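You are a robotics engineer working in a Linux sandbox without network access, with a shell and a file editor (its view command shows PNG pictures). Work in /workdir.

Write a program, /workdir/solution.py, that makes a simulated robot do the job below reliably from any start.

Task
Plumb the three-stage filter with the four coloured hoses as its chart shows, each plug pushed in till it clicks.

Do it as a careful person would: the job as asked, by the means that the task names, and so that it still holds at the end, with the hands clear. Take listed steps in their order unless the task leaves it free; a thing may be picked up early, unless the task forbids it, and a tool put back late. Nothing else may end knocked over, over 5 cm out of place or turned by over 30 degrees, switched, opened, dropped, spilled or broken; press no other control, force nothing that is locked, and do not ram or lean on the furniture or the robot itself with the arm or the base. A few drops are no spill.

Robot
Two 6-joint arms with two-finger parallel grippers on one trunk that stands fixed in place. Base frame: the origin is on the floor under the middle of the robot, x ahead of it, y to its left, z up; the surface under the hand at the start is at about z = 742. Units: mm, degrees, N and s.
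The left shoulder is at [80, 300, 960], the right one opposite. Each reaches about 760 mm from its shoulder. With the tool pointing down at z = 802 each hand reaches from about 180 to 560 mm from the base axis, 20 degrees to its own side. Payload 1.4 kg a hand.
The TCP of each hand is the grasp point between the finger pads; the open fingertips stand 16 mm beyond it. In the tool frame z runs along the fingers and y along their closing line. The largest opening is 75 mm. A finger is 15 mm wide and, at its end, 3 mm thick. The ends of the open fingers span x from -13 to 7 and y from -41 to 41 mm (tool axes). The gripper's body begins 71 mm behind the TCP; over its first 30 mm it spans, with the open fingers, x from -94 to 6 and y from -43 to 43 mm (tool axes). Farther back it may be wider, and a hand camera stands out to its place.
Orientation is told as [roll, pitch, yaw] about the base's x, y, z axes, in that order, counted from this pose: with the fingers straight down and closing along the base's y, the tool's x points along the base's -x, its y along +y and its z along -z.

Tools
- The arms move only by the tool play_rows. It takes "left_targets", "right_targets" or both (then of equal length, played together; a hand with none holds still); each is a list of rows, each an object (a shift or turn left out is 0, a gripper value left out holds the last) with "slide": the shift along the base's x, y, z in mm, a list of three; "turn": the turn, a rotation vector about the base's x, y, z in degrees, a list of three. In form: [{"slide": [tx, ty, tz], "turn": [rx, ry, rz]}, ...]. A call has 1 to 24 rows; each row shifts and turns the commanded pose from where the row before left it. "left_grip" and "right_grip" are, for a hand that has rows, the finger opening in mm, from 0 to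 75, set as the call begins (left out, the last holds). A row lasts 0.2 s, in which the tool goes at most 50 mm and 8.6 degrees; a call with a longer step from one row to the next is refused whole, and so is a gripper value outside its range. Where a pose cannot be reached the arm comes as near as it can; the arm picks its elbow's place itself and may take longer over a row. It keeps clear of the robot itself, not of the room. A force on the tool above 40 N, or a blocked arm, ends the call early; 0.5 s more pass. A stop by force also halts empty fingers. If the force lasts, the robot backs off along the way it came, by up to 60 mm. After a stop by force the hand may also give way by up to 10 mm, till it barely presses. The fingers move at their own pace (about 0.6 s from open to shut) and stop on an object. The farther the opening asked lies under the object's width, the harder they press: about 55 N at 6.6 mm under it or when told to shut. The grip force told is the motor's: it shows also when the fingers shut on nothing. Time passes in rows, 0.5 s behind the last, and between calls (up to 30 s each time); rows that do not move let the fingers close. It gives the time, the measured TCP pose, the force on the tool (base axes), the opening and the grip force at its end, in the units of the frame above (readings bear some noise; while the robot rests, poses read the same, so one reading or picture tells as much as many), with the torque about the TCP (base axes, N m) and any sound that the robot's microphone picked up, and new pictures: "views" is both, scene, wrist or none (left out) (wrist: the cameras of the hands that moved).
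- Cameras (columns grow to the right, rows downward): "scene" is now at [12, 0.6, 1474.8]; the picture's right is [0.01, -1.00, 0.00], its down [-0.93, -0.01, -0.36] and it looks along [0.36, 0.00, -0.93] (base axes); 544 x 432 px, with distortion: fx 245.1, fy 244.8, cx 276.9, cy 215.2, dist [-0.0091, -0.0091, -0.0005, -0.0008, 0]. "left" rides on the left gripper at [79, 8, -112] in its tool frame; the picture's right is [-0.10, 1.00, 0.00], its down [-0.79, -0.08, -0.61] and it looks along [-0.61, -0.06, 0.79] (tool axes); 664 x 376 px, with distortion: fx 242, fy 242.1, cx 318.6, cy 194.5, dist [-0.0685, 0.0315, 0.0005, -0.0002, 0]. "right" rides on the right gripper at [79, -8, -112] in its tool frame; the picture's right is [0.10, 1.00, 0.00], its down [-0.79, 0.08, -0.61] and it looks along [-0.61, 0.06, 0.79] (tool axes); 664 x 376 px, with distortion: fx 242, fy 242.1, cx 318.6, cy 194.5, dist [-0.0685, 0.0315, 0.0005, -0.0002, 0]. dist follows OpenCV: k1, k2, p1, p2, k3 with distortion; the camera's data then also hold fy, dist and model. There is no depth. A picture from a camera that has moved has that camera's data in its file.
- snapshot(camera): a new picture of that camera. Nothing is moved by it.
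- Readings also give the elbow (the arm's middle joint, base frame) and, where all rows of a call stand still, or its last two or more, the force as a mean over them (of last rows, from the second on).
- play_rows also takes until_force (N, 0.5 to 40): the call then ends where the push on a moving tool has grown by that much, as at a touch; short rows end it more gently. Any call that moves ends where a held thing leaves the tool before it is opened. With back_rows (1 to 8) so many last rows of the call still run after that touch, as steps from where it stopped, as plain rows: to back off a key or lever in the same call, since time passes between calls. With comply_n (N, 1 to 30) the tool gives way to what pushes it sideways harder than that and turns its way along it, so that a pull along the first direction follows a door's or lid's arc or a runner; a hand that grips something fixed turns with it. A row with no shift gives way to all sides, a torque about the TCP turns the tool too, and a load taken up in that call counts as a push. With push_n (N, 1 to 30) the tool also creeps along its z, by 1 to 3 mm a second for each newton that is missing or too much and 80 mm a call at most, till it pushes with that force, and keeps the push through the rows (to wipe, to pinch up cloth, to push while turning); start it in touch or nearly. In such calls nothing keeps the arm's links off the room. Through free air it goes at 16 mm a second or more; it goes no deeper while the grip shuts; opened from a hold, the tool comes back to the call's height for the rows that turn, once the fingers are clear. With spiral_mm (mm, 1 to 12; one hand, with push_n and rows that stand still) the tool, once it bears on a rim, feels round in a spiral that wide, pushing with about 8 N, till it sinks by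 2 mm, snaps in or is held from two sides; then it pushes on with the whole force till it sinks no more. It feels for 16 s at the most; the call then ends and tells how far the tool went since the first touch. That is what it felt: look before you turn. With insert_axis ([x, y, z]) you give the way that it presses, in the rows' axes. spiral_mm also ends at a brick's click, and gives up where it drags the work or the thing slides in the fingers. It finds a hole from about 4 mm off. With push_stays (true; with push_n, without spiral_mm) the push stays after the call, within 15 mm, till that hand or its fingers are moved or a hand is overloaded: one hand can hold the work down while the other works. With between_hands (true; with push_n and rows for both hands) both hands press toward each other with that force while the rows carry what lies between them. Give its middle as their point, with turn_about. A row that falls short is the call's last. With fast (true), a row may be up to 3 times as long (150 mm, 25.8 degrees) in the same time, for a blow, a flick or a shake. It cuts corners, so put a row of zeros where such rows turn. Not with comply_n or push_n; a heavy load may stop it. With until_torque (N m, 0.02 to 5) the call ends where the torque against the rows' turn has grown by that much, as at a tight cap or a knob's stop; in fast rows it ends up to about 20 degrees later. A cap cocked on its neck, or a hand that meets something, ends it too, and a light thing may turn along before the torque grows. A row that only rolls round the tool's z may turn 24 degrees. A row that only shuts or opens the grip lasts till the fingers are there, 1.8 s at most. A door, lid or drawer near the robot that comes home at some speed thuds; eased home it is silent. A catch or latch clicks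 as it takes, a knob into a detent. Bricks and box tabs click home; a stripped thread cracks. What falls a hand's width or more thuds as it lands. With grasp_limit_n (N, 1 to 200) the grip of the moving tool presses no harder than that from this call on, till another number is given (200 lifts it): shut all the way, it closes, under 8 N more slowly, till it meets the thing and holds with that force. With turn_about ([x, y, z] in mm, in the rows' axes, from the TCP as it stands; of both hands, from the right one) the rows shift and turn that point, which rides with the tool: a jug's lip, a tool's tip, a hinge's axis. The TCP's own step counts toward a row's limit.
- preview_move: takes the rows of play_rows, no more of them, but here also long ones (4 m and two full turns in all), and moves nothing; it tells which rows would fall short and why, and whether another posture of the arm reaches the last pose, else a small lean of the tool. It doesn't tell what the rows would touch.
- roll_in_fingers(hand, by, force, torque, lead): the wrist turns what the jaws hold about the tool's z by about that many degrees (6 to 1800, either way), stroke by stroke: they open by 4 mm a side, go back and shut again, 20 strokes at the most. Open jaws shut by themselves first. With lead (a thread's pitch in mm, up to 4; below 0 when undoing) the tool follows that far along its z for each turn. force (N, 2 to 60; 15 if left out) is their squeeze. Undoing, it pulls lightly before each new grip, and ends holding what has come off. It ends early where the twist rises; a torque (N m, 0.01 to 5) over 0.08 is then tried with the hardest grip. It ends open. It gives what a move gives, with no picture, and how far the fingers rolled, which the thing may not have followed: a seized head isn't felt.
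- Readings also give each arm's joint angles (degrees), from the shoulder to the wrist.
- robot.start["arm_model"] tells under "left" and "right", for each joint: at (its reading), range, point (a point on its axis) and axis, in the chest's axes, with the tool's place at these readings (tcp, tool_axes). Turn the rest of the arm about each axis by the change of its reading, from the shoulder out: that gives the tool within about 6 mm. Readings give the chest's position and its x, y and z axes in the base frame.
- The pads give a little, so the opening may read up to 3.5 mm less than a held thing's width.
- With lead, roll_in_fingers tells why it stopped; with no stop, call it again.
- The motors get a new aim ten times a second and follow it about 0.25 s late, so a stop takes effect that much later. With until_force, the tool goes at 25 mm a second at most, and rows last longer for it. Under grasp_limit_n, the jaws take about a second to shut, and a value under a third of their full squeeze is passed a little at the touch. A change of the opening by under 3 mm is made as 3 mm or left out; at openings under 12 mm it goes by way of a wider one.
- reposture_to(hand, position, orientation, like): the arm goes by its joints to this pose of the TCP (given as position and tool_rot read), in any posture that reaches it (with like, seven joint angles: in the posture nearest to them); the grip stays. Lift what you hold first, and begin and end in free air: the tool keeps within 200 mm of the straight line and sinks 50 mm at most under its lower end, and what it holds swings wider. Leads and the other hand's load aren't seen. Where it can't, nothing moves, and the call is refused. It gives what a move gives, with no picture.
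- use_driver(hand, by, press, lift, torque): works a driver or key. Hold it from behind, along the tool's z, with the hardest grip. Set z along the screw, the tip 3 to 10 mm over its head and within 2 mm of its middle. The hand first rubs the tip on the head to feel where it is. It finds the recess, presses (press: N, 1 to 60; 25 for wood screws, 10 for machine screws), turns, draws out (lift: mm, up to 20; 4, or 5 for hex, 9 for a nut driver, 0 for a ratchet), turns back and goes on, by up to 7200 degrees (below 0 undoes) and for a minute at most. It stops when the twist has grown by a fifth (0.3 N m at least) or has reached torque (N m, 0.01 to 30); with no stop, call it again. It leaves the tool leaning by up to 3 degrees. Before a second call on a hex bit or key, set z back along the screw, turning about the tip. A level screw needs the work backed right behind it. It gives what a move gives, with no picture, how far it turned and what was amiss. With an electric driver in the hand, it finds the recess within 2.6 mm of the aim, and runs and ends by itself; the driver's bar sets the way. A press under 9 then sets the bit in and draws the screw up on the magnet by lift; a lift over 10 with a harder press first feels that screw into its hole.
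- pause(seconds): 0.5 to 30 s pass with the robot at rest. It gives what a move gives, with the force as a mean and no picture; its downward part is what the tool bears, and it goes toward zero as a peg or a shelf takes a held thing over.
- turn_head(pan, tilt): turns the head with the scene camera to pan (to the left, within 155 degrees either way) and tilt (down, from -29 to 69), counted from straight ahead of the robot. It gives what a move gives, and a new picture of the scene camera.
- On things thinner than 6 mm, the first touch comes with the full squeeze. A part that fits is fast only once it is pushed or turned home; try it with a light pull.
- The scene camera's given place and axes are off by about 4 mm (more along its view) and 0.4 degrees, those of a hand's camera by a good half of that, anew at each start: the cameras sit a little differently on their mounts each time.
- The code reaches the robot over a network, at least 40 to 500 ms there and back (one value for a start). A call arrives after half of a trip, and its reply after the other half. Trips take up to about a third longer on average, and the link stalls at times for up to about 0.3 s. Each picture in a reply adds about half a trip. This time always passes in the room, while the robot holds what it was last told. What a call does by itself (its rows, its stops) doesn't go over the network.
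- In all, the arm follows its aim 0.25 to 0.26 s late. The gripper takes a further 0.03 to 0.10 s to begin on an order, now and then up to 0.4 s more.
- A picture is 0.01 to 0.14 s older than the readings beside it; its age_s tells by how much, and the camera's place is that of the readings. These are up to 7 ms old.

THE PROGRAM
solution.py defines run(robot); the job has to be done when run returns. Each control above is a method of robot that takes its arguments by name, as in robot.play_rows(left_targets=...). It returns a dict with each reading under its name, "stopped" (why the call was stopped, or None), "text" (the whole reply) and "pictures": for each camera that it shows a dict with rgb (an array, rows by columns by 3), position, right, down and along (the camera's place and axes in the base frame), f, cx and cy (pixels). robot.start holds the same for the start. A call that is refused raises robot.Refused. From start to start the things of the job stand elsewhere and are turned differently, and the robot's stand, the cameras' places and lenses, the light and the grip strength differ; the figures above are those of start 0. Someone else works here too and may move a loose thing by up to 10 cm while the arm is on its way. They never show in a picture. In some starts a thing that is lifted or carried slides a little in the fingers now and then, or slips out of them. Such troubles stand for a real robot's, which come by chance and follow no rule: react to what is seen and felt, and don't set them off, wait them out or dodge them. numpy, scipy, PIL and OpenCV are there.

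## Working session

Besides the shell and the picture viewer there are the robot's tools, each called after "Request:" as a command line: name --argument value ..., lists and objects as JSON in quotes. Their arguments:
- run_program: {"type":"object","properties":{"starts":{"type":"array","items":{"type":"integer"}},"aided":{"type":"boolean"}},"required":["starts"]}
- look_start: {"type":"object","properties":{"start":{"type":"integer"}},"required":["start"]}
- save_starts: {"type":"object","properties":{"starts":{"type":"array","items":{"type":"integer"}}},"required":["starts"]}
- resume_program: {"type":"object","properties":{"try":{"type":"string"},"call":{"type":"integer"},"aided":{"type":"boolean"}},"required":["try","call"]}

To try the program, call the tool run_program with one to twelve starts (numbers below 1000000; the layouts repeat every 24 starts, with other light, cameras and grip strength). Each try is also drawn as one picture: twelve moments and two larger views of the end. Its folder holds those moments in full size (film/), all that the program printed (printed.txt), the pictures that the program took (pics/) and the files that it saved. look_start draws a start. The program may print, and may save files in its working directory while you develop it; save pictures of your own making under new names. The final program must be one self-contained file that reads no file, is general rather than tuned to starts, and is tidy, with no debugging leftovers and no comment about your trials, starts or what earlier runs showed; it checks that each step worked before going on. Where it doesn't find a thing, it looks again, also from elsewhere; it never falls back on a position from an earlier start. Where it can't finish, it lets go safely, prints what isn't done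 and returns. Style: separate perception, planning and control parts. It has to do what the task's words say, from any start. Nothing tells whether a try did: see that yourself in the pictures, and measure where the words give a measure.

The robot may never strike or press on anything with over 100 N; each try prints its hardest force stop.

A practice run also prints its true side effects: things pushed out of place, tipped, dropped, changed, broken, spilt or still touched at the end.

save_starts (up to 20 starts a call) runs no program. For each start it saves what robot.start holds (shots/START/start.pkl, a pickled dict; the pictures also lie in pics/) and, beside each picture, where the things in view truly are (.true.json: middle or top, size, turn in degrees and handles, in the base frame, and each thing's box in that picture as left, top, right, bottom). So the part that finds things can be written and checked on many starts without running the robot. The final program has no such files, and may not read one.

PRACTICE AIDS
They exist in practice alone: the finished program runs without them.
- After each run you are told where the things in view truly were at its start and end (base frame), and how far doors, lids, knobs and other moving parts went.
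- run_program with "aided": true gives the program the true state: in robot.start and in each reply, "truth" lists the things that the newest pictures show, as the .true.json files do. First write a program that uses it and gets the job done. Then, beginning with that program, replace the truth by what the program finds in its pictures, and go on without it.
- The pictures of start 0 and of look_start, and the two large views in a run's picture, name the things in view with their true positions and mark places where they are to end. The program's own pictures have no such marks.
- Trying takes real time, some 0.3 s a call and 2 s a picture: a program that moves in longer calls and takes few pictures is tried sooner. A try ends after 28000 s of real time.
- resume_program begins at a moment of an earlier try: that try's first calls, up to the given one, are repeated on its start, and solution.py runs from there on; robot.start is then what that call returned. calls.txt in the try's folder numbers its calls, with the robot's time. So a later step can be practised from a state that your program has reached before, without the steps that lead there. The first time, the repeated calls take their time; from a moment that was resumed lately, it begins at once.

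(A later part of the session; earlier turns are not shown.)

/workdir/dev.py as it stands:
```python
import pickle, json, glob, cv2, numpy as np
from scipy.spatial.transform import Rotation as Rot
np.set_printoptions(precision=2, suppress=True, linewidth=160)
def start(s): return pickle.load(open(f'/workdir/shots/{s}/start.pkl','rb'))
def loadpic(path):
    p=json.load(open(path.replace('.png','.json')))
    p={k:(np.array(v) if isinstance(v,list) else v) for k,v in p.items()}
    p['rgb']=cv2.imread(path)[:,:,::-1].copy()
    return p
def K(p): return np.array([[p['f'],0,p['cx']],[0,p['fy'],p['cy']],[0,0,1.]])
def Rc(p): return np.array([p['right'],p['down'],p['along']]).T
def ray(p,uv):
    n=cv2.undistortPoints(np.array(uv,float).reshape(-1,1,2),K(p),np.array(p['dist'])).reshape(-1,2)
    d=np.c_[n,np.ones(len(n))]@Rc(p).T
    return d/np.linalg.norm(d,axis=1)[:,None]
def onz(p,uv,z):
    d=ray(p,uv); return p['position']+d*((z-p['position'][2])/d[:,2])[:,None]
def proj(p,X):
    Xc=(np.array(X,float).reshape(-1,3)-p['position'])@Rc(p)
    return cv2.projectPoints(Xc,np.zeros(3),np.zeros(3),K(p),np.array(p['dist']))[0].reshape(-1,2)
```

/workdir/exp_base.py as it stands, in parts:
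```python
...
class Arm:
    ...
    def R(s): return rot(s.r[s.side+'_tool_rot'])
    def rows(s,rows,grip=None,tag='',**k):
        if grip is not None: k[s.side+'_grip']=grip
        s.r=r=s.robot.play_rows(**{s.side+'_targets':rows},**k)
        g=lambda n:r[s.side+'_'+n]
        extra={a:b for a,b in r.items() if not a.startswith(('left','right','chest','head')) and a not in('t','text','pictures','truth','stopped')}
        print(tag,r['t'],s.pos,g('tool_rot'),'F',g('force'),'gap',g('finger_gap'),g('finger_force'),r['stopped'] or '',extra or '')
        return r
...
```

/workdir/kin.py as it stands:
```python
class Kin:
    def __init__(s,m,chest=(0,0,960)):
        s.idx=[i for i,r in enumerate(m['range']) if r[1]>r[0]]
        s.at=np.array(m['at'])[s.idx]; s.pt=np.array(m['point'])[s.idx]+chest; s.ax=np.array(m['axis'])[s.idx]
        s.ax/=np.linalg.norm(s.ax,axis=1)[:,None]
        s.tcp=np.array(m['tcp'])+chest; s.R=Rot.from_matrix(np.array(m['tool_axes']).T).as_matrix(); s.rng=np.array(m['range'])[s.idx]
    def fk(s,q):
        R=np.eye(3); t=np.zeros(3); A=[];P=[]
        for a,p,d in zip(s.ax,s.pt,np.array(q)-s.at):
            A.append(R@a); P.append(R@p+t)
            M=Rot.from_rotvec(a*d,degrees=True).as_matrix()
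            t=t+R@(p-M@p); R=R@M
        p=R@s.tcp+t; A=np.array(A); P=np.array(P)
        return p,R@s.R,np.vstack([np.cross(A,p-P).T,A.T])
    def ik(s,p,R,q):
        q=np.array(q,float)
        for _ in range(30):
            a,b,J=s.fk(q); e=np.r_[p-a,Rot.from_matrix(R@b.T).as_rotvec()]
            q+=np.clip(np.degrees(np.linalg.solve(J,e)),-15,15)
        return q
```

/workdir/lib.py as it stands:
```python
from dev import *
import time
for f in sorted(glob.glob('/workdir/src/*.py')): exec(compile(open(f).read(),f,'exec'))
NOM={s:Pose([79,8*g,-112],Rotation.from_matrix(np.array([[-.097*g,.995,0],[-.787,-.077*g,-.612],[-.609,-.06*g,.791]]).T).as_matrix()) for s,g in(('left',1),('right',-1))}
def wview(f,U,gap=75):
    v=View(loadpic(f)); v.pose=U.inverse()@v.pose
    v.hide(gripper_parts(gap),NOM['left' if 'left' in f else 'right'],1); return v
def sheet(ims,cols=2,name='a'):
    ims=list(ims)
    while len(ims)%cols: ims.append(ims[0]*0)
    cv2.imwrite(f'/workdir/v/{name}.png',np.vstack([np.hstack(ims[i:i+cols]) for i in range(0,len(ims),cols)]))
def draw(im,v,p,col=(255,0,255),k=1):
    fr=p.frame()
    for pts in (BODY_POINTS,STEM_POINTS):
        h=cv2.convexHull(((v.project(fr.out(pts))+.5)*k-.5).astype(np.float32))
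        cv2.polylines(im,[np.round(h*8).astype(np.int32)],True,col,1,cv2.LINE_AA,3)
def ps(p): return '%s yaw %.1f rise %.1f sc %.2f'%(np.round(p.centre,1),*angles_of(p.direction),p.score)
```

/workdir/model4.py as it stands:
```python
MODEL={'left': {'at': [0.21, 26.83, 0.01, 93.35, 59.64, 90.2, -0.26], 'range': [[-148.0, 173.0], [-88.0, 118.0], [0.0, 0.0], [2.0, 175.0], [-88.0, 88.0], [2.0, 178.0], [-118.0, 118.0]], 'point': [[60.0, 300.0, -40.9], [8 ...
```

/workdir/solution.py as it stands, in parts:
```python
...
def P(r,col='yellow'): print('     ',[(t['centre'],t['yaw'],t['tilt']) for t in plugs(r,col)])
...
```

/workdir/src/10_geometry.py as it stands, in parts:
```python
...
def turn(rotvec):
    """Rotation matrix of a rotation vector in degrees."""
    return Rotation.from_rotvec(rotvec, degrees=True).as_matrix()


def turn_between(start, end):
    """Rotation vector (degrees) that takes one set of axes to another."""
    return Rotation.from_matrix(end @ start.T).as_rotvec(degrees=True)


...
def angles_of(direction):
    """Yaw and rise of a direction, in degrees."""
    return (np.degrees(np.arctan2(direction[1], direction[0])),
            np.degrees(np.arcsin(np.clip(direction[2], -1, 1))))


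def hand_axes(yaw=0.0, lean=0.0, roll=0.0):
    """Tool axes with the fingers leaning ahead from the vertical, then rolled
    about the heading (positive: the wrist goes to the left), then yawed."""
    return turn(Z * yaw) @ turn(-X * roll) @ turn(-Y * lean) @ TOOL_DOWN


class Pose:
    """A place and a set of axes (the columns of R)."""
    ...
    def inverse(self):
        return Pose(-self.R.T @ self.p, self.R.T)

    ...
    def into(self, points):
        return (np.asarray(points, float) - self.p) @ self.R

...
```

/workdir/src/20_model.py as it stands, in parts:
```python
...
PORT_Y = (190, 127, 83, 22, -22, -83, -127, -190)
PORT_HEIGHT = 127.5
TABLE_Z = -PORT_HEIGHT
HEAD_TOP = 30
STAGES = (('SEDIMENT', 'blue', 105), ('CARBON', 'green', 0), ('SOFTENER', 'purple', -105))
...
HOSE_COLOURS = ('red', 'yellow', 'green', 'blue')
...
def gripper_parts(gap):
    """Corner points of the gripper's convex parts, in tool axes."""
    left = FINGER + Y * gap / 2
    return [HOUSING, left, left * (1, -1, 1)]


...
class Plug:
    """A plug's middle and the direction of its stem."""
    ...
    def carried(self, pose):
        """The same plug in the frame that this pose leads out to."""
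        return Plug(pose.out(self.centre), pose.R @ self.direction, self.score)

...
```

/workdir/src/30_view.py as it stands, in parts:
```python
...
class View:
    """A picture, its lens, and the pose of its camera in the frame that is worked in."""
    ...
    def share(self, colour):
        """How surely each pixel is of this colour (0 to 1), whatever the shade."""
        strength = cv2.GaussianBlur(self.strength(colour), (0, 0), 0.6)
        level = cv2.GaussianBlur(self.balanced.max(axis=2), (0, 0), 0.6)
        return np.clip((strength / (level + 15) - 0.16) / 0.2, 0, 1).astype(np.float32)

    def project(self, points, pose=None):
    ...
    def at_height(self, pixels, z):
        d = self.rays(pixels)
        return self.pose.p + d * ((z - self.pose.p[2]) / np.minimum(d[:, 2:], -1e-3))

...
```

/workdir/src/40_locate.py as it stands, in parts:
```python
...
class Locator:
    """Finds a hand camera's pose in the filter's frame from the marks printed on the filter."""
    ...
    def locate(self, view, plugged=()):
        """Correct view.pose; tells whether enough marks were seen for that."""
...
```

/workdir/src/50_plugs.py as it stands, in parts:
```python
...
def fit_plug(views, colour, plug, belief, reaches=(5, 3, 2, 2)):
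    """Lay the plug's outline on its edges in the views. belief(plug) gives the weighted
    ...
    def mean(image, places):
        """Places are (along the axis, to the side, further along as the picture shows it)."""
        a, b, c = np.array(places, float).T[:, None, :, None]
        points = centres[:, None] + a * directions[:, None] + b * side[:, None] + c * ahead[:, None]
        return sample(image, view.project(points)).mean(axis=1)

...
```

View /workdir/v/a.png

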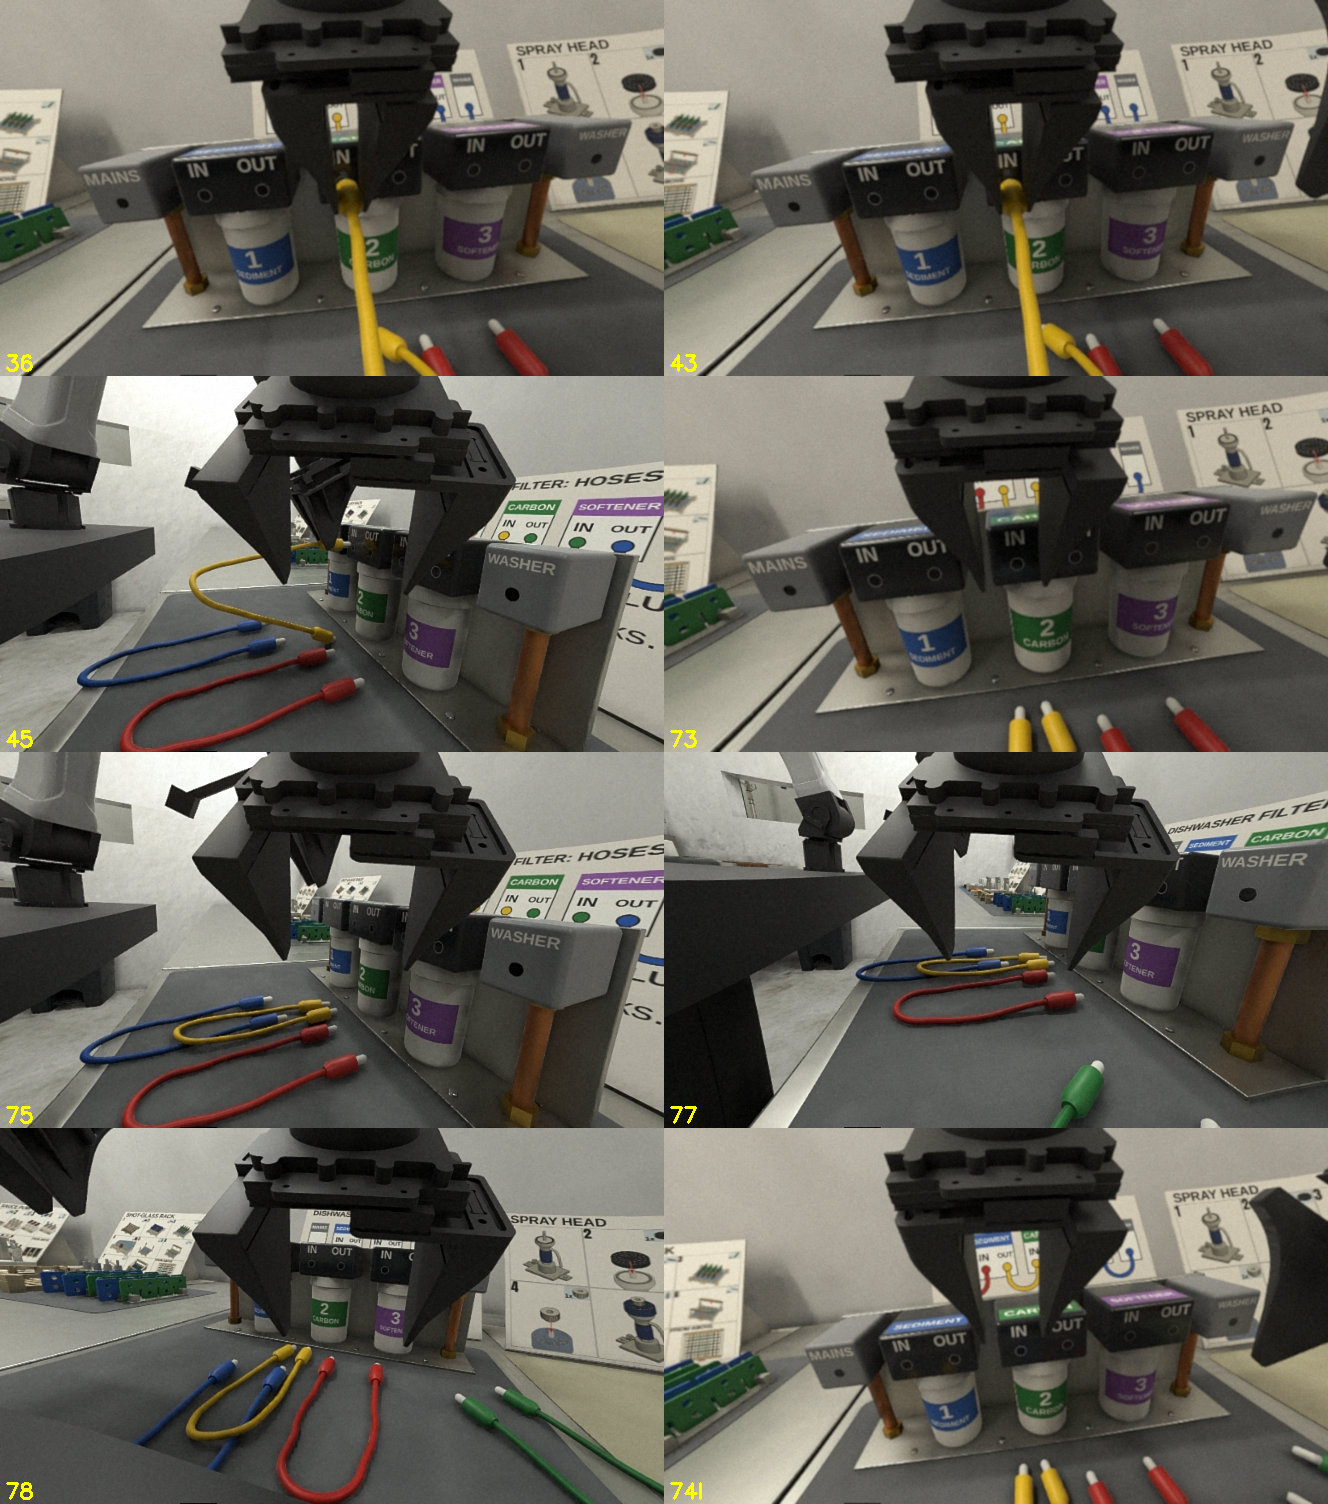

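View /workdir/runs/006_start4/film.png

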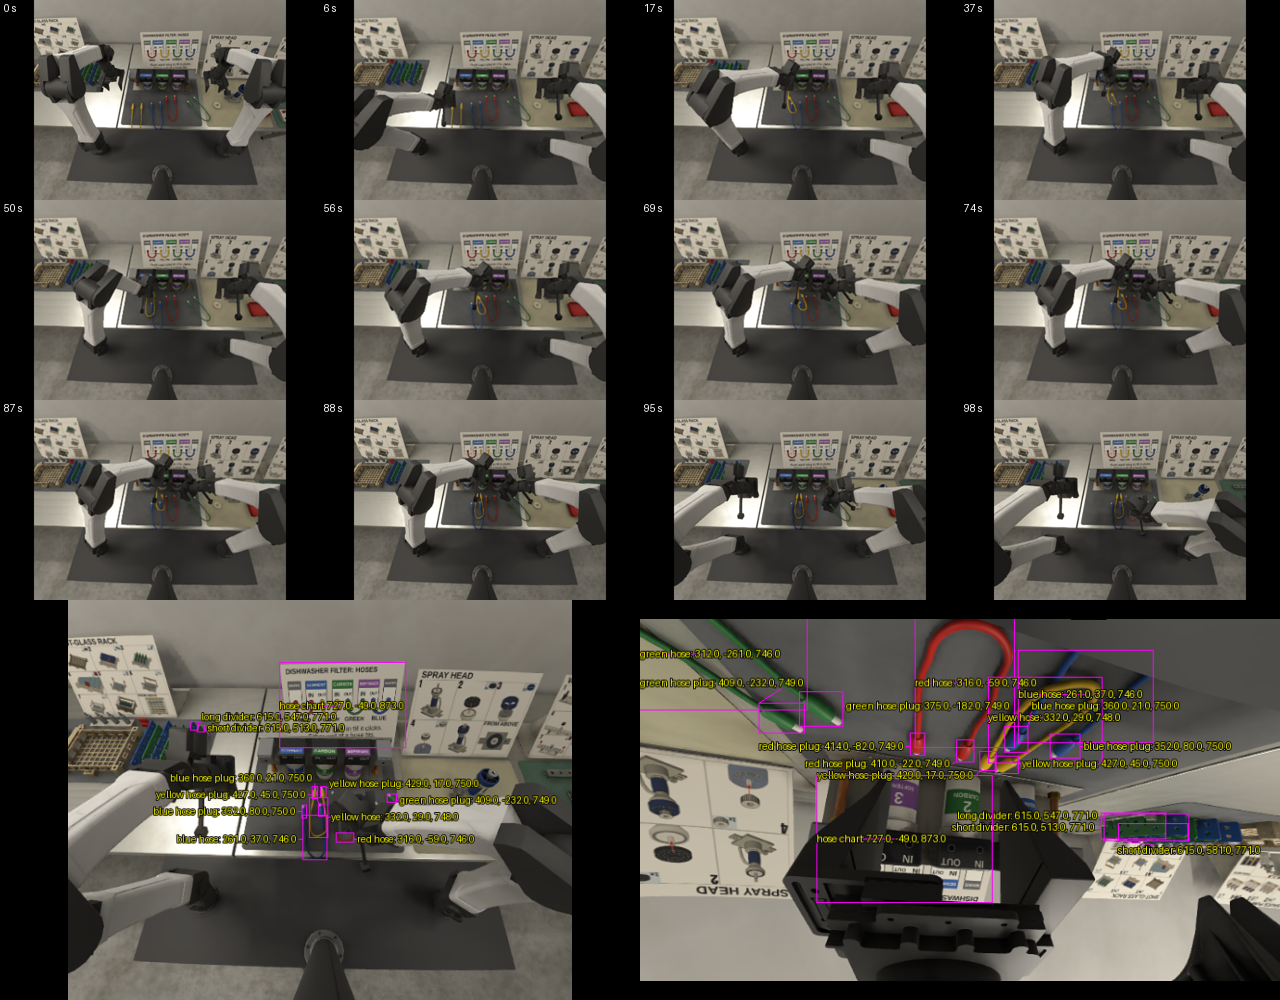

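```bash
cd /workdir && cat > t7.py <<'E'
from lib import *
U=Pose([473.8,10.5,869],turn(Z*-.3)); L=Locator(); out=[]
for f in ['004_start4/pics/009_left','004_start4/pics/010_left','004_start4/pics/014_left','006_start4/pics/036_left','006_start4/pics/041_left','006_start4/pics/043_left']:
    v=wview('runs/'+f+'.png',U,14.5); L.locate(v)
    M=NOM['left']; tool=v.pose@M.inverse()
    g=Plug(tool.out(hand_axes(0,35).T@[21,0,-17]),tool.R@hand_axes(0,35).T@X)
    v.hidden[:]=False
    def belief(p):
        c=tool.into(p.centre); d=tool.R.T@p.direction
        return np.r_[(p.centre-g.centre)/5,d[1]/0.03,(p.direction-g.direction)/0.15]
    p=fit_plug([v],'yellow',g,belief,(6,4,3,2,2))
    print(f,ps(p.carried(U)),'tool',tool.into(p.centre),tool.R.T@p.direction)
    k=6; c=np.round(v.project(p.centre)).astype(int)
    im=cv2.resize(v.rgb[:,:,::-1],None,fx=k,fy=k,interpolation=cv2.INTER_CUBIC); im=np.clip(im*1.5,0,255).astype(np.uint8); draw(im,v,p,k=k)
    out.append(im[(c[1]-45)*k:(c[1]+35)*k,(c[0]-36)*k:(c[0]+36)*k][::-1,::-1])
sheet(out,3)
E
python t7.py; grep -n "" runs/004_start4/printed.txt | cut -c1-200 | head -40
```

```text
004_start4/pics/009_left [348.  209.9 746.6] yaw 2.2 rise 0.2 sc 0.74 tool [-16.26  -3.09  26.99] [-0.84 -0.01  0.55]
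004_start4/pics/010_left [343.7 211.5 804. ] yaw 2.7 rise -0.4 sc 0.76 tool [-16.62  -3.31  27.2 ] [-0.84 -0.01  0.55]
004_start4/pics/014_left [447.6  94.4 864.7] yaw -0.3 rise 0.4 sc 0.88 tool [-16.45  -3.47  26.8 ] [-0.84 -0.    0.54]
006_start4/pics/036_left [454.   29.9 867.1] yaw 0.2 rise 2.9 sc 0.86 tool [-15.05  -3.55  25.35] [-0.86 -0.    0.52]
006_start4/pics/041_left [448.6  34.6 865.9] yaw 0.2 rise 3.6 sc 0.86 tool [-14.93  -3.51  25.22] [-0.87  0.    0.5 ]
006_start4/pics/043_left [450.6  32.6 871. ] yaw -0.0 rise 2.8 sc 0.82 tool [-14.22  -3.49  24.28] [-0.86 -0.    0.52]
1: 1.7 [ 331.4 -328.7  928.6] [-0.2, -29.7, 0.2] F [2.7, 1.1, 0.7] gap 75.1 0.0  
2: 3.7 [328.6 251.3 900.7] [0.1, -34.1, -0.2] F [0.4, 1.4, -0.5] gap 44.9 0.0  
3:[{'name': 'yellow hose plug', 'centre': [343.0, 210.0, 749.0], 'size': [16.0, 16.0, 45.0], 'yaw': 93.0, 'tilt': 90, 'foot_top_z': [741.0, 758.0]}, {'name': 'yellow hose plug', 'centre': [346.0, 150.
4: 5.8 [324.9 203.4 821.9] [-0.4, -36.0, 3.4] F [-2.4, 2.3, 2.1] gap 44.9 0.1  
5: 7.1 [323.6 202.2 778.2] [0.3, -35.1, 3.0] F [0.2, -0.3, 2.0] gap 44.9 0.1  
6:touch 9.2 [321.7 201.3 764.2] [0.3, -35.2, 3.0] F [-0.3, 0.0, 1.4] gap 44.9 0.1 stopped in row 6 (left hand): the force on the tool changed by as much as was asked; the commanded pose now lies on th
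7: 10.4 [320.8 202.2 765.9] [0.5, -34.9, 2.9] F [0.8, 0.0, -2.4] gap 44.9 0.0  
8:shut 11.9 [320.5 201.5 766.1] [0.2, -34.8, 3.0] F [1.9, 0.5, 0.1] gap 14.5 54.0  
9: 13.6 [319.1 202.8 823.1] [0.5, -34.5, 2.8] F [0.0, 0.2, -3.0] gap 14.5 54.2  
10:[{'name': 'yellow hose plug', 'centre': [341.0, 210.0, 806.0], 'size': [16.0, 16.0, 45.0], 'yaw': 93.0, 'tilt': 90, 'foot_top_z': [797.0, 814.0]}, {'name': 'yellow hose plug', 'centre': [347.0, 146
11: 15.9 [401.6  89.1 880.2] [-0.1, -35.1, 0.1] F [-3.2, 2.8, -1.2] gap 14.5 54.6  
12:{'name': 'yellow hose plug', 'centre': [425.0, 98.0, 863.0], 'size': [16.0, 16.0, 45.0], 'yaw': 90.0, 'tilt': 90, 'foot_top_z': [854.0, 871.0]}
13: 17.2 [403.6  84.  884.6] [-0.2, -35.1, 0.1] F [-2.2, 1.2, -1.0] gap 14.5 54.6  
14:{'name': 'yellow hose plug', 'centre': [427.0, 93.0, 867.0], 'size': [16.0, 16.0, 45.0], 'yaw': 90.0, 'tilt': 90, 'foot_top_z': [859.0, 875.0]}
15: 18.3 [416.2  80.1 886.6] [-0.3, -35.3, 0.2] F [-5.4, 4.1, -0.8] gap 14.5 54.2  
16:{'name': 'yellow hose plug', 'centre': [438.0, 87.0, 869.0], 'size': [16.0, 16.0, 45.0], 'yaw': 90.0, 'tilt': 91, 'foot_top_z': [861.0, 878.0]}
17: 19.5 [423.4  87.7 883.5] [0.2, -34.9, 0.1] F [-1.9, 1.5, 0.6] gap 14.5 53.4  
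18:[{'name': 'yellow hose plug', 'centre': [445.0, 94.0, 866.0], 'size': [16.0, 16.0, 45.0], 'yaw': 90.0, 'tilt': 90, 'foot_top_z': [858.0, 875.0]}, {'name': 'yellow hose plug', 'centre': [425.0, 91.0
19:spiral 37.4 [449.7  88.5 875.3] [2.0, -22.7, -4.1] F [-11.0, 0.5, 0.5] gap 14.2 54.4  {'the left tool went since the first touch': [15.1, -1.1, -0.5]}
20:t: 37.4
21:left_position: [449.7, 88.5, 875.3]
22:left_tool_rot: [2.0, -22.7, -4.1]
23:left_force: [-11.0, 0.5, 0.5]
24:left_mean force: [-11.42, 2.14, 0.11]
25:left_moment: [-0.04, 0.03, 0.0]
26:left_finger_gap: 14.2
27:left_finger_force: 54.4
28:left_joint angles: [30.5, 31.4, 0.0, 88.5, 40.5, 101.7, 24.8]
29:left_elbow: [196.0, 220.1, 1184.9]
30:right_position: [331.5, -329.5, 928.3]
31:right_tool_rot: [-0.2, -29.7, 0.2]
32:right_force: [0.9, -0.5, 0.3]
33:right_mean force: [0.15, 0.05, 0.02]
34:right_moment: [0.0, 0.03, -0.02]
35:right_finger_gap: 75.1
36:right_finger_force: 0.1
37:right_joint angles: [-7.3, -16.2, 0.0, 132.5, 34.3, 86.6, -6.5]
38:right_elbow: [7.0, -293.0, 1212.9]
39:left joints allow a turn about the tool's z of: [140.0, -90.0]
40:the left tool went since the first touch: [15.1, -1.1, -0.5]
```

View /workdir/v/a.png

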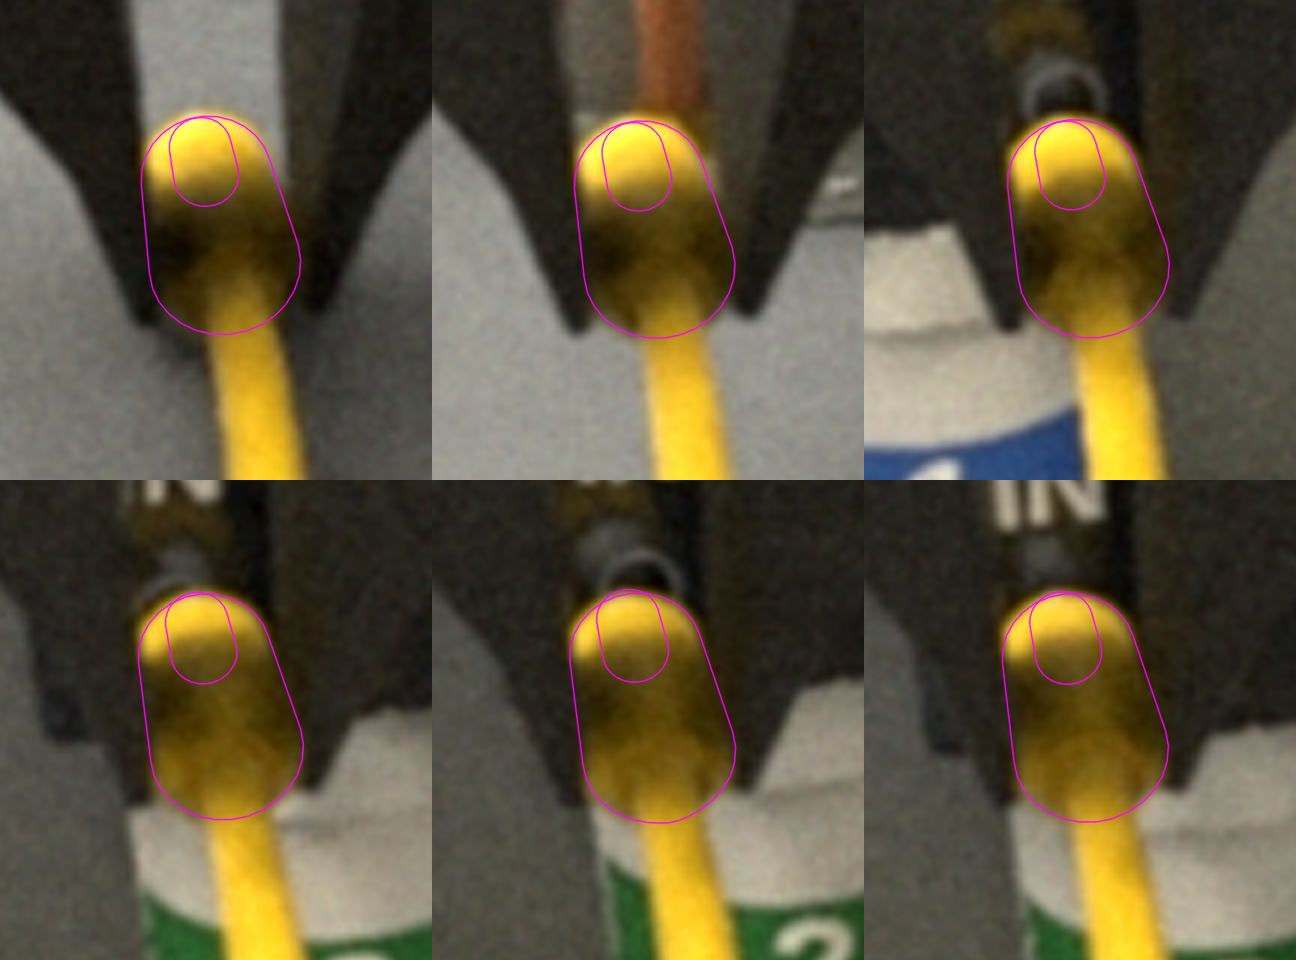

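```bash
cd /workdir && cat > t8.py <<'E'
from lib import *
exec(open('kin.py').read()); exec(open('model4.py').read())
U=Pose([474.1,10,869],turn(Z*-.3))
D=pickle.load(open('marks.pkl','rb'))
for side in ('left','right'):
    k=Kin(MODEL[side]); M=NOM[side]; rows=[]
    for f,g,p,R,marks in D:
        if side not in f: continue
        T=View(loadpic(f)).pose@M.inverse(); q=k.ik(T.p,T.R,k.at)
        Tt=U@Pose(p,R)@M.inverse(); qt=k.ik(Tt.p,Tt.R,q)
        print(f[5:8],f[-13:-4],len(marks),np.round(q),'dq',qt-q,'dp',Tt.p-T.p,turn_between(T.R,Tt.R))
        rows.append((q,Tt))
    def res(v,mount):
        out=[]
        for q,Tt in rows:
            p,R,J=k.fk(q+v[:6]); P=Pose(p,R)
            if mount: P=P@Pose(v[6:9],turn(v[9:12])); P=Pose(P.p+v[12:15],P.R)
            out+=[P.p-Tt.p,turn_between(P.R,Tt.R)*3]
        return np.r_[np.concatenate(out),v[:6]/3,v[6:9]/2,v[9:12]/.5,v[12:15]/4]
    for mount in (0,1):
        s=least_squares(res,np.zeros(15),args=(mount,)); r=s.fun[:-15].reshape(-1,6)
        print(mount,s.x,'rms',np.sqrt((r**2).mean(0))/[1,1,1,3,3,3],'max',np.abs(r).max(0)/[1,1,1,3,3,3])
E
python t8.py
```

```text
003 /000_left 10 [ 0. 27. 93. 60. 90. -0.] dq [-0.85  1.73 -2.74  3.01 -0.95 -0.47] dp [-0.12  2.6   2.26] [-0.96  2.    0.39]
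003 /001_left 14 [  0. -14. 131.  34.  90.  -0.] dq [-1.39  2.11 -1.55  1.85 -1.72 -1.07] dp [-0.86  2.63 -3.29] [-1.03  2.38 -0.37]
003 /004_left 15 [ 20.   0. 125.  26.  99.  17.] dq [-1.8   0.69 -0.58  1.93 -1.49 -1.29] dp [-3.31  8.46 -3.35] [ 0.01  2.35 -0.01]
003 /005_left 10 [ 20.  16. 117.  19. 100.  17.] dq [-1.63  0.74 -0.94  2.4  -1.55 -1.2 ] dp [-2.99  8.82 -3.23] [-0.01  2.52 -0.13]
003 /006_left 14 [ 29.  21. 110.  22. 104.  25.] dq [-1.5   0.39 -0.36  2.08 -1.18 -1.04] dp [-3.05 10.58 -3.68] [0.56 2.36 0.07]
003 /008_left 17 [ 40.  21. 116.   6. 117.  31.] dq [-1.43  0.12  0.65  1.02 -1.27 -1.28] dp [-1.91 12.05 -7.32] [ 1.23  2.02 -0.24]
003 /009_left 16 [ 43.  35.  87.  34. 110.  38.] dq [-1.24  0.06  0.62  1.33 -0.6  -1.04] dp [-1.42 13.44 -5.3 ] [1.44 1.88 0.11]
003 /010_left 13 [ 52.  25. 112.  11. 123.  42.] dq [-1.38 -0.04  1.52 -0.   -0.78 -1.52] dp [-0.2  14.5  -8.35] [ 1.79  1.47 -0.12]
003 /012_left 11 [ 60.  20. 122.   9. 131.  48.] dq [-1.45  0.05  1.8  -0.58 -0.67 -1.77] dp [ 1.35 15.04 -9.06] [ 2.12  1.18 -0.04]
003 /013_left 16 [ 33.  16.  95.  52. 101.  32.] dq [-1.21  0.26 -0.    1.71 -0.81 -1.09] dp [-3.3   9.51 -2.66] [ 0.78  2.09 -0.05]
003 /014_left 4 [ 34.  23. 105.  41.  92.   9.] dq [-2.03 -0.14  0.74  0.76 -0.48 -2.51] dp [ 0.53 15.01 -2.05] [ 0.73  1.23 -0.53]
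003 /016_left 16 [  0. -15. 131.  34.  90.   0.] dq [-1.3   2.1  -1.45  1.7  -1.68 -1.05] dp [-0.73  2.22 -3.55] [-0.99  2.33 -0.43]
004 /004_left 12 [ 26.  -3. 151.  -1. 106.  24.] dq [-2.41  0.36 -0.51  2.07 -1.93 -1.87] dp [-3.    9.52 -3.27] [ 0.38  2.49 -0.14]
004 /005_left 9 [ 27.   9. 154. -15. 107.  25.] dq [-2.31  0.25 -0.69  2.3  -1.87 -1.82] dp [-2.3   8.87 -2.78] [ 0.35  2.44 -0.15]
004 /009_left 8 [ 27.  13. 155. -19. 107.  25.] dq [-2.62  0.32 -1.18  2.7  -2.15 -2.33] dp [-0.17  8.94 -2.25] [ 0.4   2.54 -0.4 ]
004 /010_left 13 [ 27.  -3. 151.   2. 107.  25.] dq [-2.44  0.59 -0.68  1.93 -1.96 -2.06] dp [-2.03  9.17 -3.08] [ 0.39  2.48 -0.25]
004 /011_left 17 [ 37.  15. 114.  21. 110.  32.] dq [-1.53  0.05  0.41  1.38 -1.13 -1.22] dp [-2.61 11.93 -5.08] [ 0.96  2.08 -0.02]
004 /014_left 17 [ 35.  19. 109.  23. 109.  30.] dq [-1.11  0.21  0.05  1.86 -1.05 -0.96] dp [-3.96  9.6  -4.85] [ 0.97  2.27 -0.18]
004 /015_left 18 [ 31.  31.  88.  41. 102.  25.] dq [-0.74  0.49 -0.47  2.53 -1.22 -0.78] dp [-6.6   6.9  -3.24] [ 0.56  2.8  -0.37]
004 /020_left 11 [ 31.  21. 123.   5. 106.  26.] dq [-1.81  0.46 -0.38  1.87 -1.56 -1.53] dp [-1.52 11.3  -4.62] [ 0.67  2.34 -0.25]
004 /021_left 8 [ 32.  28. 123.  -3. 107.  26.] dq [-1.89  0.37 -0.96  3.12 -1.77 -1.46] dp [-1.83 11.77 -3.55] [ 0.79  2.93 -0.22]
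004 /025_left 4 [ 32.  31. 123.  -6. 107.  26.] dq [-1.61  0.2   0.1   1.57 -1.3  -1.21] dp [-2.94 11.63 -4.66] [ 0.69  2.17 -0.05]
004 /030_left 17 [ 42.  28.  95.  30. 113.  37.] dq [-0.98 -0.02  0.59  1.47 -0.86 -0.98] dp [-3.53 11.01 -5.58] [ 1.33  2.05 -0.22]
004 /031_left 19 [ 38.  38.  75.  48. 106.  31.] dq [-0.63  0.15  0.01  2.29 -1.14 -0.89] dp [-6.76  8.26 -3.05] [ 0.99  2.65 -0.52]
004 /032_left 18 [ 38.  38.  75.  46. 107.  32.] dq [-0.58  0.22 -0.06  2.26 -1.1  -0.81] dp [-6.42  7.81 -3.67] [ 1.02  2.56 -0.52]
004 /033_left 20 [ 38.  32.  74.  45. 112.  33.] dq [-0.76  0.21  0.37  1.69 -0.96 -0.89] dp [-4.52  8.93 -6.55] [ 1.21  2.35 -0.42]
0 [-1.31  0.51 -0.34  1.91 -1.09 -1.19  0.    0.    0.    0.    0.    0.    0.    0.    0.  ] rms [3.24 2.67 1.27 0.27 0.36 0.2 ] max [6.71 6.33 3.41 0.62 1.01 0.49]
1 [ 0.66  0.48  0.14  2.54 -1.21  0.67  1.55  3.11 -0.61 -0.49 -0.91 -0.17 12.55  7.86  3.07] rms [1.62 1.54 1.12 0.12 0.32 0.23] max [3.23 3.17 2.75 0.29 1.07 0.6 ]
003 000_right 11 [ 0. 27. 94. 59. 90. -0.] dq [ 0.43 -0.94 -0.37  1.74  0.44  0.47] dp [-4.1   1.58  7.82] [-0.45  0.43 -0.03]
003 002_right 15 [  0. -15. 131.  34.  90.   0.] dq [ 0.72 -1.6   0.    2.22  0.8   0.69] dp [-8.17  1.61  4.1 ] [-0.37  0.61 -0.27]
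003 017_right 16 [ 20.   0. 126.  26. 100.  17.] dq [ 0.7  -1.75  0.56  1.88  1.04  0.77] dp [-8.65 -1.61  4.16] [-0.72  0.32 -0.46]
003 019_right 13 [ 22.  16. 117.  19. 101.  19.] dq [ 0.48 -1.59  0.7   1.73  0.94  0.56] dp [-8.13 -2.32  4.56] [-0.82  0.46 -0.44]
003 020_right 15 [ 34.  16. 124.   1. 113.  25.] dq [ 0.83 -1.4   1.22  1.21  1.4   0.64] dp [-9.03 -3.18  1.17] [-1.03  0.23 -0.5 ]
003 021_right 15 [ 38.  28.  99.  28. 108.  34.] dq [ 0.77 -1.23  1.02  1.17  1.5   0.87] dp [-7.61 -3.3   3.14] [-1.23 -0.1  -0.6 ]
003 023_right 13 [ 52.  25. 112.  12. 124.  42.] dq [ 1.17 -0.58  1.13  0.66  2.07  0.89] dp [-7.42 -3.84 -0.62] [-1.41 -0.69 -0.52]
003 024_right 17 [ 33.  16.  96.  51. 101.  32.] dq [ 1.15 -1.02  0.14  1.65  1.42  1.11] dp [-7.8  -0.33  4.92] [-1.18 -0.13 -0.29]
003 025_right 4 [ 34.  23. 105.  41.  92.  10.] dq [-0.6  -0.68 -0.85  2.63  0.22 -0.84] dp [-1.33 -6.83  7.41] [-0.92  0.74  0.19]
003 027_right 15 [  0. -14. 132.  33.  91.   0.] dq [ 0.8  -1.76  0.09  2.31  0.88  0.78] dp [-8.8   1.78  4.16] [-0.39  0.62 -0.31]
006 045_right 12 [ 19.   3. 133.   7.  63. -31.] dq [-1.12 -1.65  0.91  1.77  0.45 -0.9 ] dp [ -4.63 -10.8    0.82] [-1.    0.32 -0.74]
006 077_right 7 [ 19.   4. 142.   6.  60. -43.] dq [-1.27 -1.24 -0.35  3.35  0.22 -1.64] dp [-2.62 -9.42  2.99] [-1.09  0.62 -0.11]
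0 [ 0.33 -1.17  0.3   1.74  0.87  0.29  0.    0.    0.    0.    0.    0.    0.    0.    0.  ] rms [2.61 3.69 2.4  0.25 0.35 0.19] max [4.34 8.46 5.56 0.48 0.63 0.35]
1 [-0.12  0.23  0.94 -0.15  0.7  -0.1   4.56 -0.62 -9.11 -0.06 -0.34  0.03  4.13  3.53  3.85] rms [1.24 1.1  0.81 0.24 0.27 0.18] max [2.85 1.99 2.24 0.48 0.58 0.33]
```

```bash
cd /workdir && cat > src/35_scene.py <<'E'
# ---------------------------------------------------------------- perception: the filter and its chart from above


def patches(view, colour):
    """Middle and area of each solid patch of a colour, with lettering on it filled in."""
    solid = cv2.morphologyEx((view.share(colour) > 0.35).astype(np.uint8), cv2.MORPH_CLOSE, np.ones((3, 3), np.uint8))
    count, labels, stats, _ = cv2.connectedComponentsWithStats(solid)
    found = []
    for k in range(1, count):
        if 40 < stats[k, cv2.CC_STAT_AREA] < 700:
            middle, sides, _ = cv2.minAreaRect(np.argwhere(labels == k)[:, ::-1].astype(np.float32))
            found.append((np.array(middle), max(sides)))
    return found


def label_rows(view):
    """Rows of the three stages' colours, evenly spaced: the filter's lids and the chart's headings."""
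    rows = []
    for trio in itertools.product(*[patches(view, colour) for _, colour, _ in STAGES]):
        middles = np.array([middle for middle, _ in trio])
        pitch = np.linalg.norm(middles[2] - middles[0]) / 2
        bend = np.linalg.norm(middles[0] + middles[2] - 2 * middles[1])
        if bend < 0.25 * pitch and all(0.45 * pitch < length < 1.05 * pitch for _, length in trio):
            rows.append(middles)
    return sorted(rows, key=lambda middles: -middles[1, 1])


def find_filter(view, table_height):
    """The filter's frame in the base frame, from the labels on its lids."""
    for middles in label_rows(view):
        left, middle, right = view.at_height(middles, table_height + PORT_HEIGHT + HEAD_TOP)
        frame = Pose((left + middle + right) / 3, turn(Z * (angles_of(left - right)[0] - 90)))
        if abs(np.linalg.norm(left - right) / (2 * STAGES[0][2]) - 1) < 0.08 and frame.p[0] < FILTER_REACH:
            return Pose(frame.out((-LID_LABEL_X, 0, -HEAD_TOP)), frame.R)
    return None


def read_chart(view):
    """For each hose colour its two ports, from the coloured dots under the chart's headings."""
    shares = np.dstack([cv2.GaussianBlur(view.share(colour), (0, 0), 0.8) for colour in HOSE_COLOURS])
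    across = -np.array(PORT_Y, float)[:, None] / STAGES[0][2]
    best, chart = 0.5, None
    for left, middle, right in label_rows(view):
        along, bend = (right - left) / 2, (left + right) / 2 - middle
        down = along[::-1] * (-1, 1)
        for drop, shear, scale in itertools.product(np.arange(0.5, 1.0, 0.04), np.arange(-0.3, 0.31, 0.04),
                                                    (0.92, 0.96, 1.0, 1.04)):
            dots = middle + (scale * across + shear) * along + 0.5 * across ** 2 * bend + drop * down
            seen = shares[tuple(np.clip(np.round(dots).astype(int), 0, (view.width - 1, view.height - 1)).T[::-1])]
            colours, surest = seen.argmax(axis=1), seen.max(axis=1)
            sureness = (surest.mean() + surest.min()) / 2
            if sureness > best and (np.bincount(colours, minlength=len(HOSE_COLOURS)) == 2).all():
                best = sureness
                chart = {c: tuple(np.flatnonzero(colours == k).tolist()) for k, c in enumerate(HOSE_COLOURS)}
    return chart

E
sed -i 's/^HEAD_TOP = 30$/HEAD_TOP, LID_LABEL_X = 30, 19\nFILTER_REACH = 620/' src/20_model.py
cat > t9.py <<'E'
from lib import *
out=[]
for s in range(20):
    st=start(s); v=View(st['pictures']['scene']); t=time.time()
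    U=find_filter(v,742); ch=read_chart(v)
    T=json.load(open(f'shots/{s}/pics/000_scene.true.json'))['things']
    print(s,st['head pan, tilt'],len(label_rows(v)),U and (U.p,round(angles_of(U.R[:,0])[0],1)),ch and [ch[c] for c in HOSE_COLOURS]==[(0,1),(2,3),(4,5),(6,7)],min(t['centre'][2] for t in T if 'plug' in t['name']),[t['centre'] for t in T if 'chart' in t['name']],'%.1f'%(time.time()-t))
E
python t9.py
```

```text
0 [0.5, 68.8] 2 (array([424.37, 109.77, 869.5 ]), np.float64(-0.4)) True 749.0 [] 0.3
1 [-10.3, 53.4] 2 (array([473.14, -92.44, 869.5 ]), np.float64(-0.5)) True 749.0 [] 0.2
2 [-16.3, 64.2] 2 (array([476.48,   9.94, 869.5 ]), np.float64(-0.5)) True 749.0 [] 0.3
3 [21.8, 68.8] 2 (array([477.84,  58.55, 869.5 ]), np.float64(0.2)) True 749.0 [] 0.3
4 [0.9, 62.4] 2 (array([480.08,   8.83, 869.5 ]), np.float64(-0.6)) True 749.0 [] 0.2
5 [19.1, 61.7] 2 (array([483.87,  60.81, 869.5 ]), np.float64(-0.0)) True 749.0 [] 0.3
6 [20.4, 56.1] 2 (array([476.64,  16.03, 869.5 ]), np.float64(0.1)) True 749.0 [] 0.2
7 [11.7, 68.8] 2 (array([474.34, -38.46, 869.5 ]), np.float64(-0.8)) True 749.0 [] 0.3
8 [11.1, 64.2] 2 (array([471.8,   8.6, 869.5]), np.float64(-0.2)) True 749.0 [] 0.2
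9 [17.8, 62.9] 2 (array([478.18,  54.98, 869.5 ]), np.float64(0.5)) True 749.0 [] 0.3
10 [10.5, 63.8] 2 (array([479.27,  13.74, 869.5 ]), np.float64(-0.2)) True 749.0 [] 0.2
11 [4.9, 61.9] 2 (array([468.23,  16.38, 869.5 ]), np.float64(0.2)) True 749.0 [] 0.3
12 [22.5, 58.8] 2 (array([475.2 , 110.26, 869.5 ]), np.float64(-0.4)) True 749.0 [] 0.5
13 [14.0, 62.1] 2 (array([474.61,  18.99, 869.5 ]), np.float64(-0.1)) True 749.0 [] 0.3
14 [-14.9, 68.2] 2 (array([468.43,  12.91, 869.5 ]), np.float64(-0.0)) True 749.0 [] 0.2
15 [1.7, 62.7] 2 (array([477.04, -34.9 , 869.5 ]), np.float64(0.4)) True 749.0 [] 0.2
16 [-16.6, 63.8] 2 (array([476.1,  16.8, 869.5]), np.float64(-0.5)) True 749.0 [] 0.2
17 [9.2, 59.3] 2 (array([475.02, 115.92, 869.5 ]), np.float64(0.0)) True 749.0 [] 0.2
18 [-9.9, 65.5] 2 (array([466.57,  17.47, 869.5 ]), np.float64(0.2)) True 749.0 [] 0.2
19 [-12.5, 68.1] 3 (array([480.14, -83.16, 869.5 ]), np.float64(0.2)) True 749.0 [] 0.3
```

```bash
cd /workdir && cat > t10.py <<'E'
from lib import *
U=Pose([473.8,10.5,869],turn(Z*-.3)); L=Locator(); out=[]
for fl,fr,g in [('043_left','045_right',14.5),('074_left','075_right',35)]:
    vl=wview('runs/006_start4/pics/'+fl+'.png',U,g); vr=wview('runs/006_start4/pics/'+fr+'.png',U,75); print(L.locate(vl),L.locate(vr))
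    tool=vl.pose@NOM['left'].inverse()
    k=8; c=np.round(vr.project(tool.out([-15,0,-10]))).astype(int)
    im=cv2.resize(vr.rgb[:,:,::-1],None,fx=k,fy=k,interpolation=cv2.INTER_CUBIC); im=np.clip(255*(im/255.)**.6,0,255).astype(np.uint8)
    for part in gripper_parts(g)[1:]:
        h=cv2.convexHull(((vr.project(tool.out(part-Y*3))+.5)*k-.5).astype(np.float32)); cv2.polylines(im,[np.round(h*8).astype(np.int32)],True,(255,0,255),1,cv2.LINE_AA,3)
    out.append(im[(c[1]-45)*k:(c[1]+55)*k,(c[0]-45)*k:(c[0]+45)*k][::-1,::-1])
sheet(out,2)
E
python t10.py
```

```text
True True
True True
```

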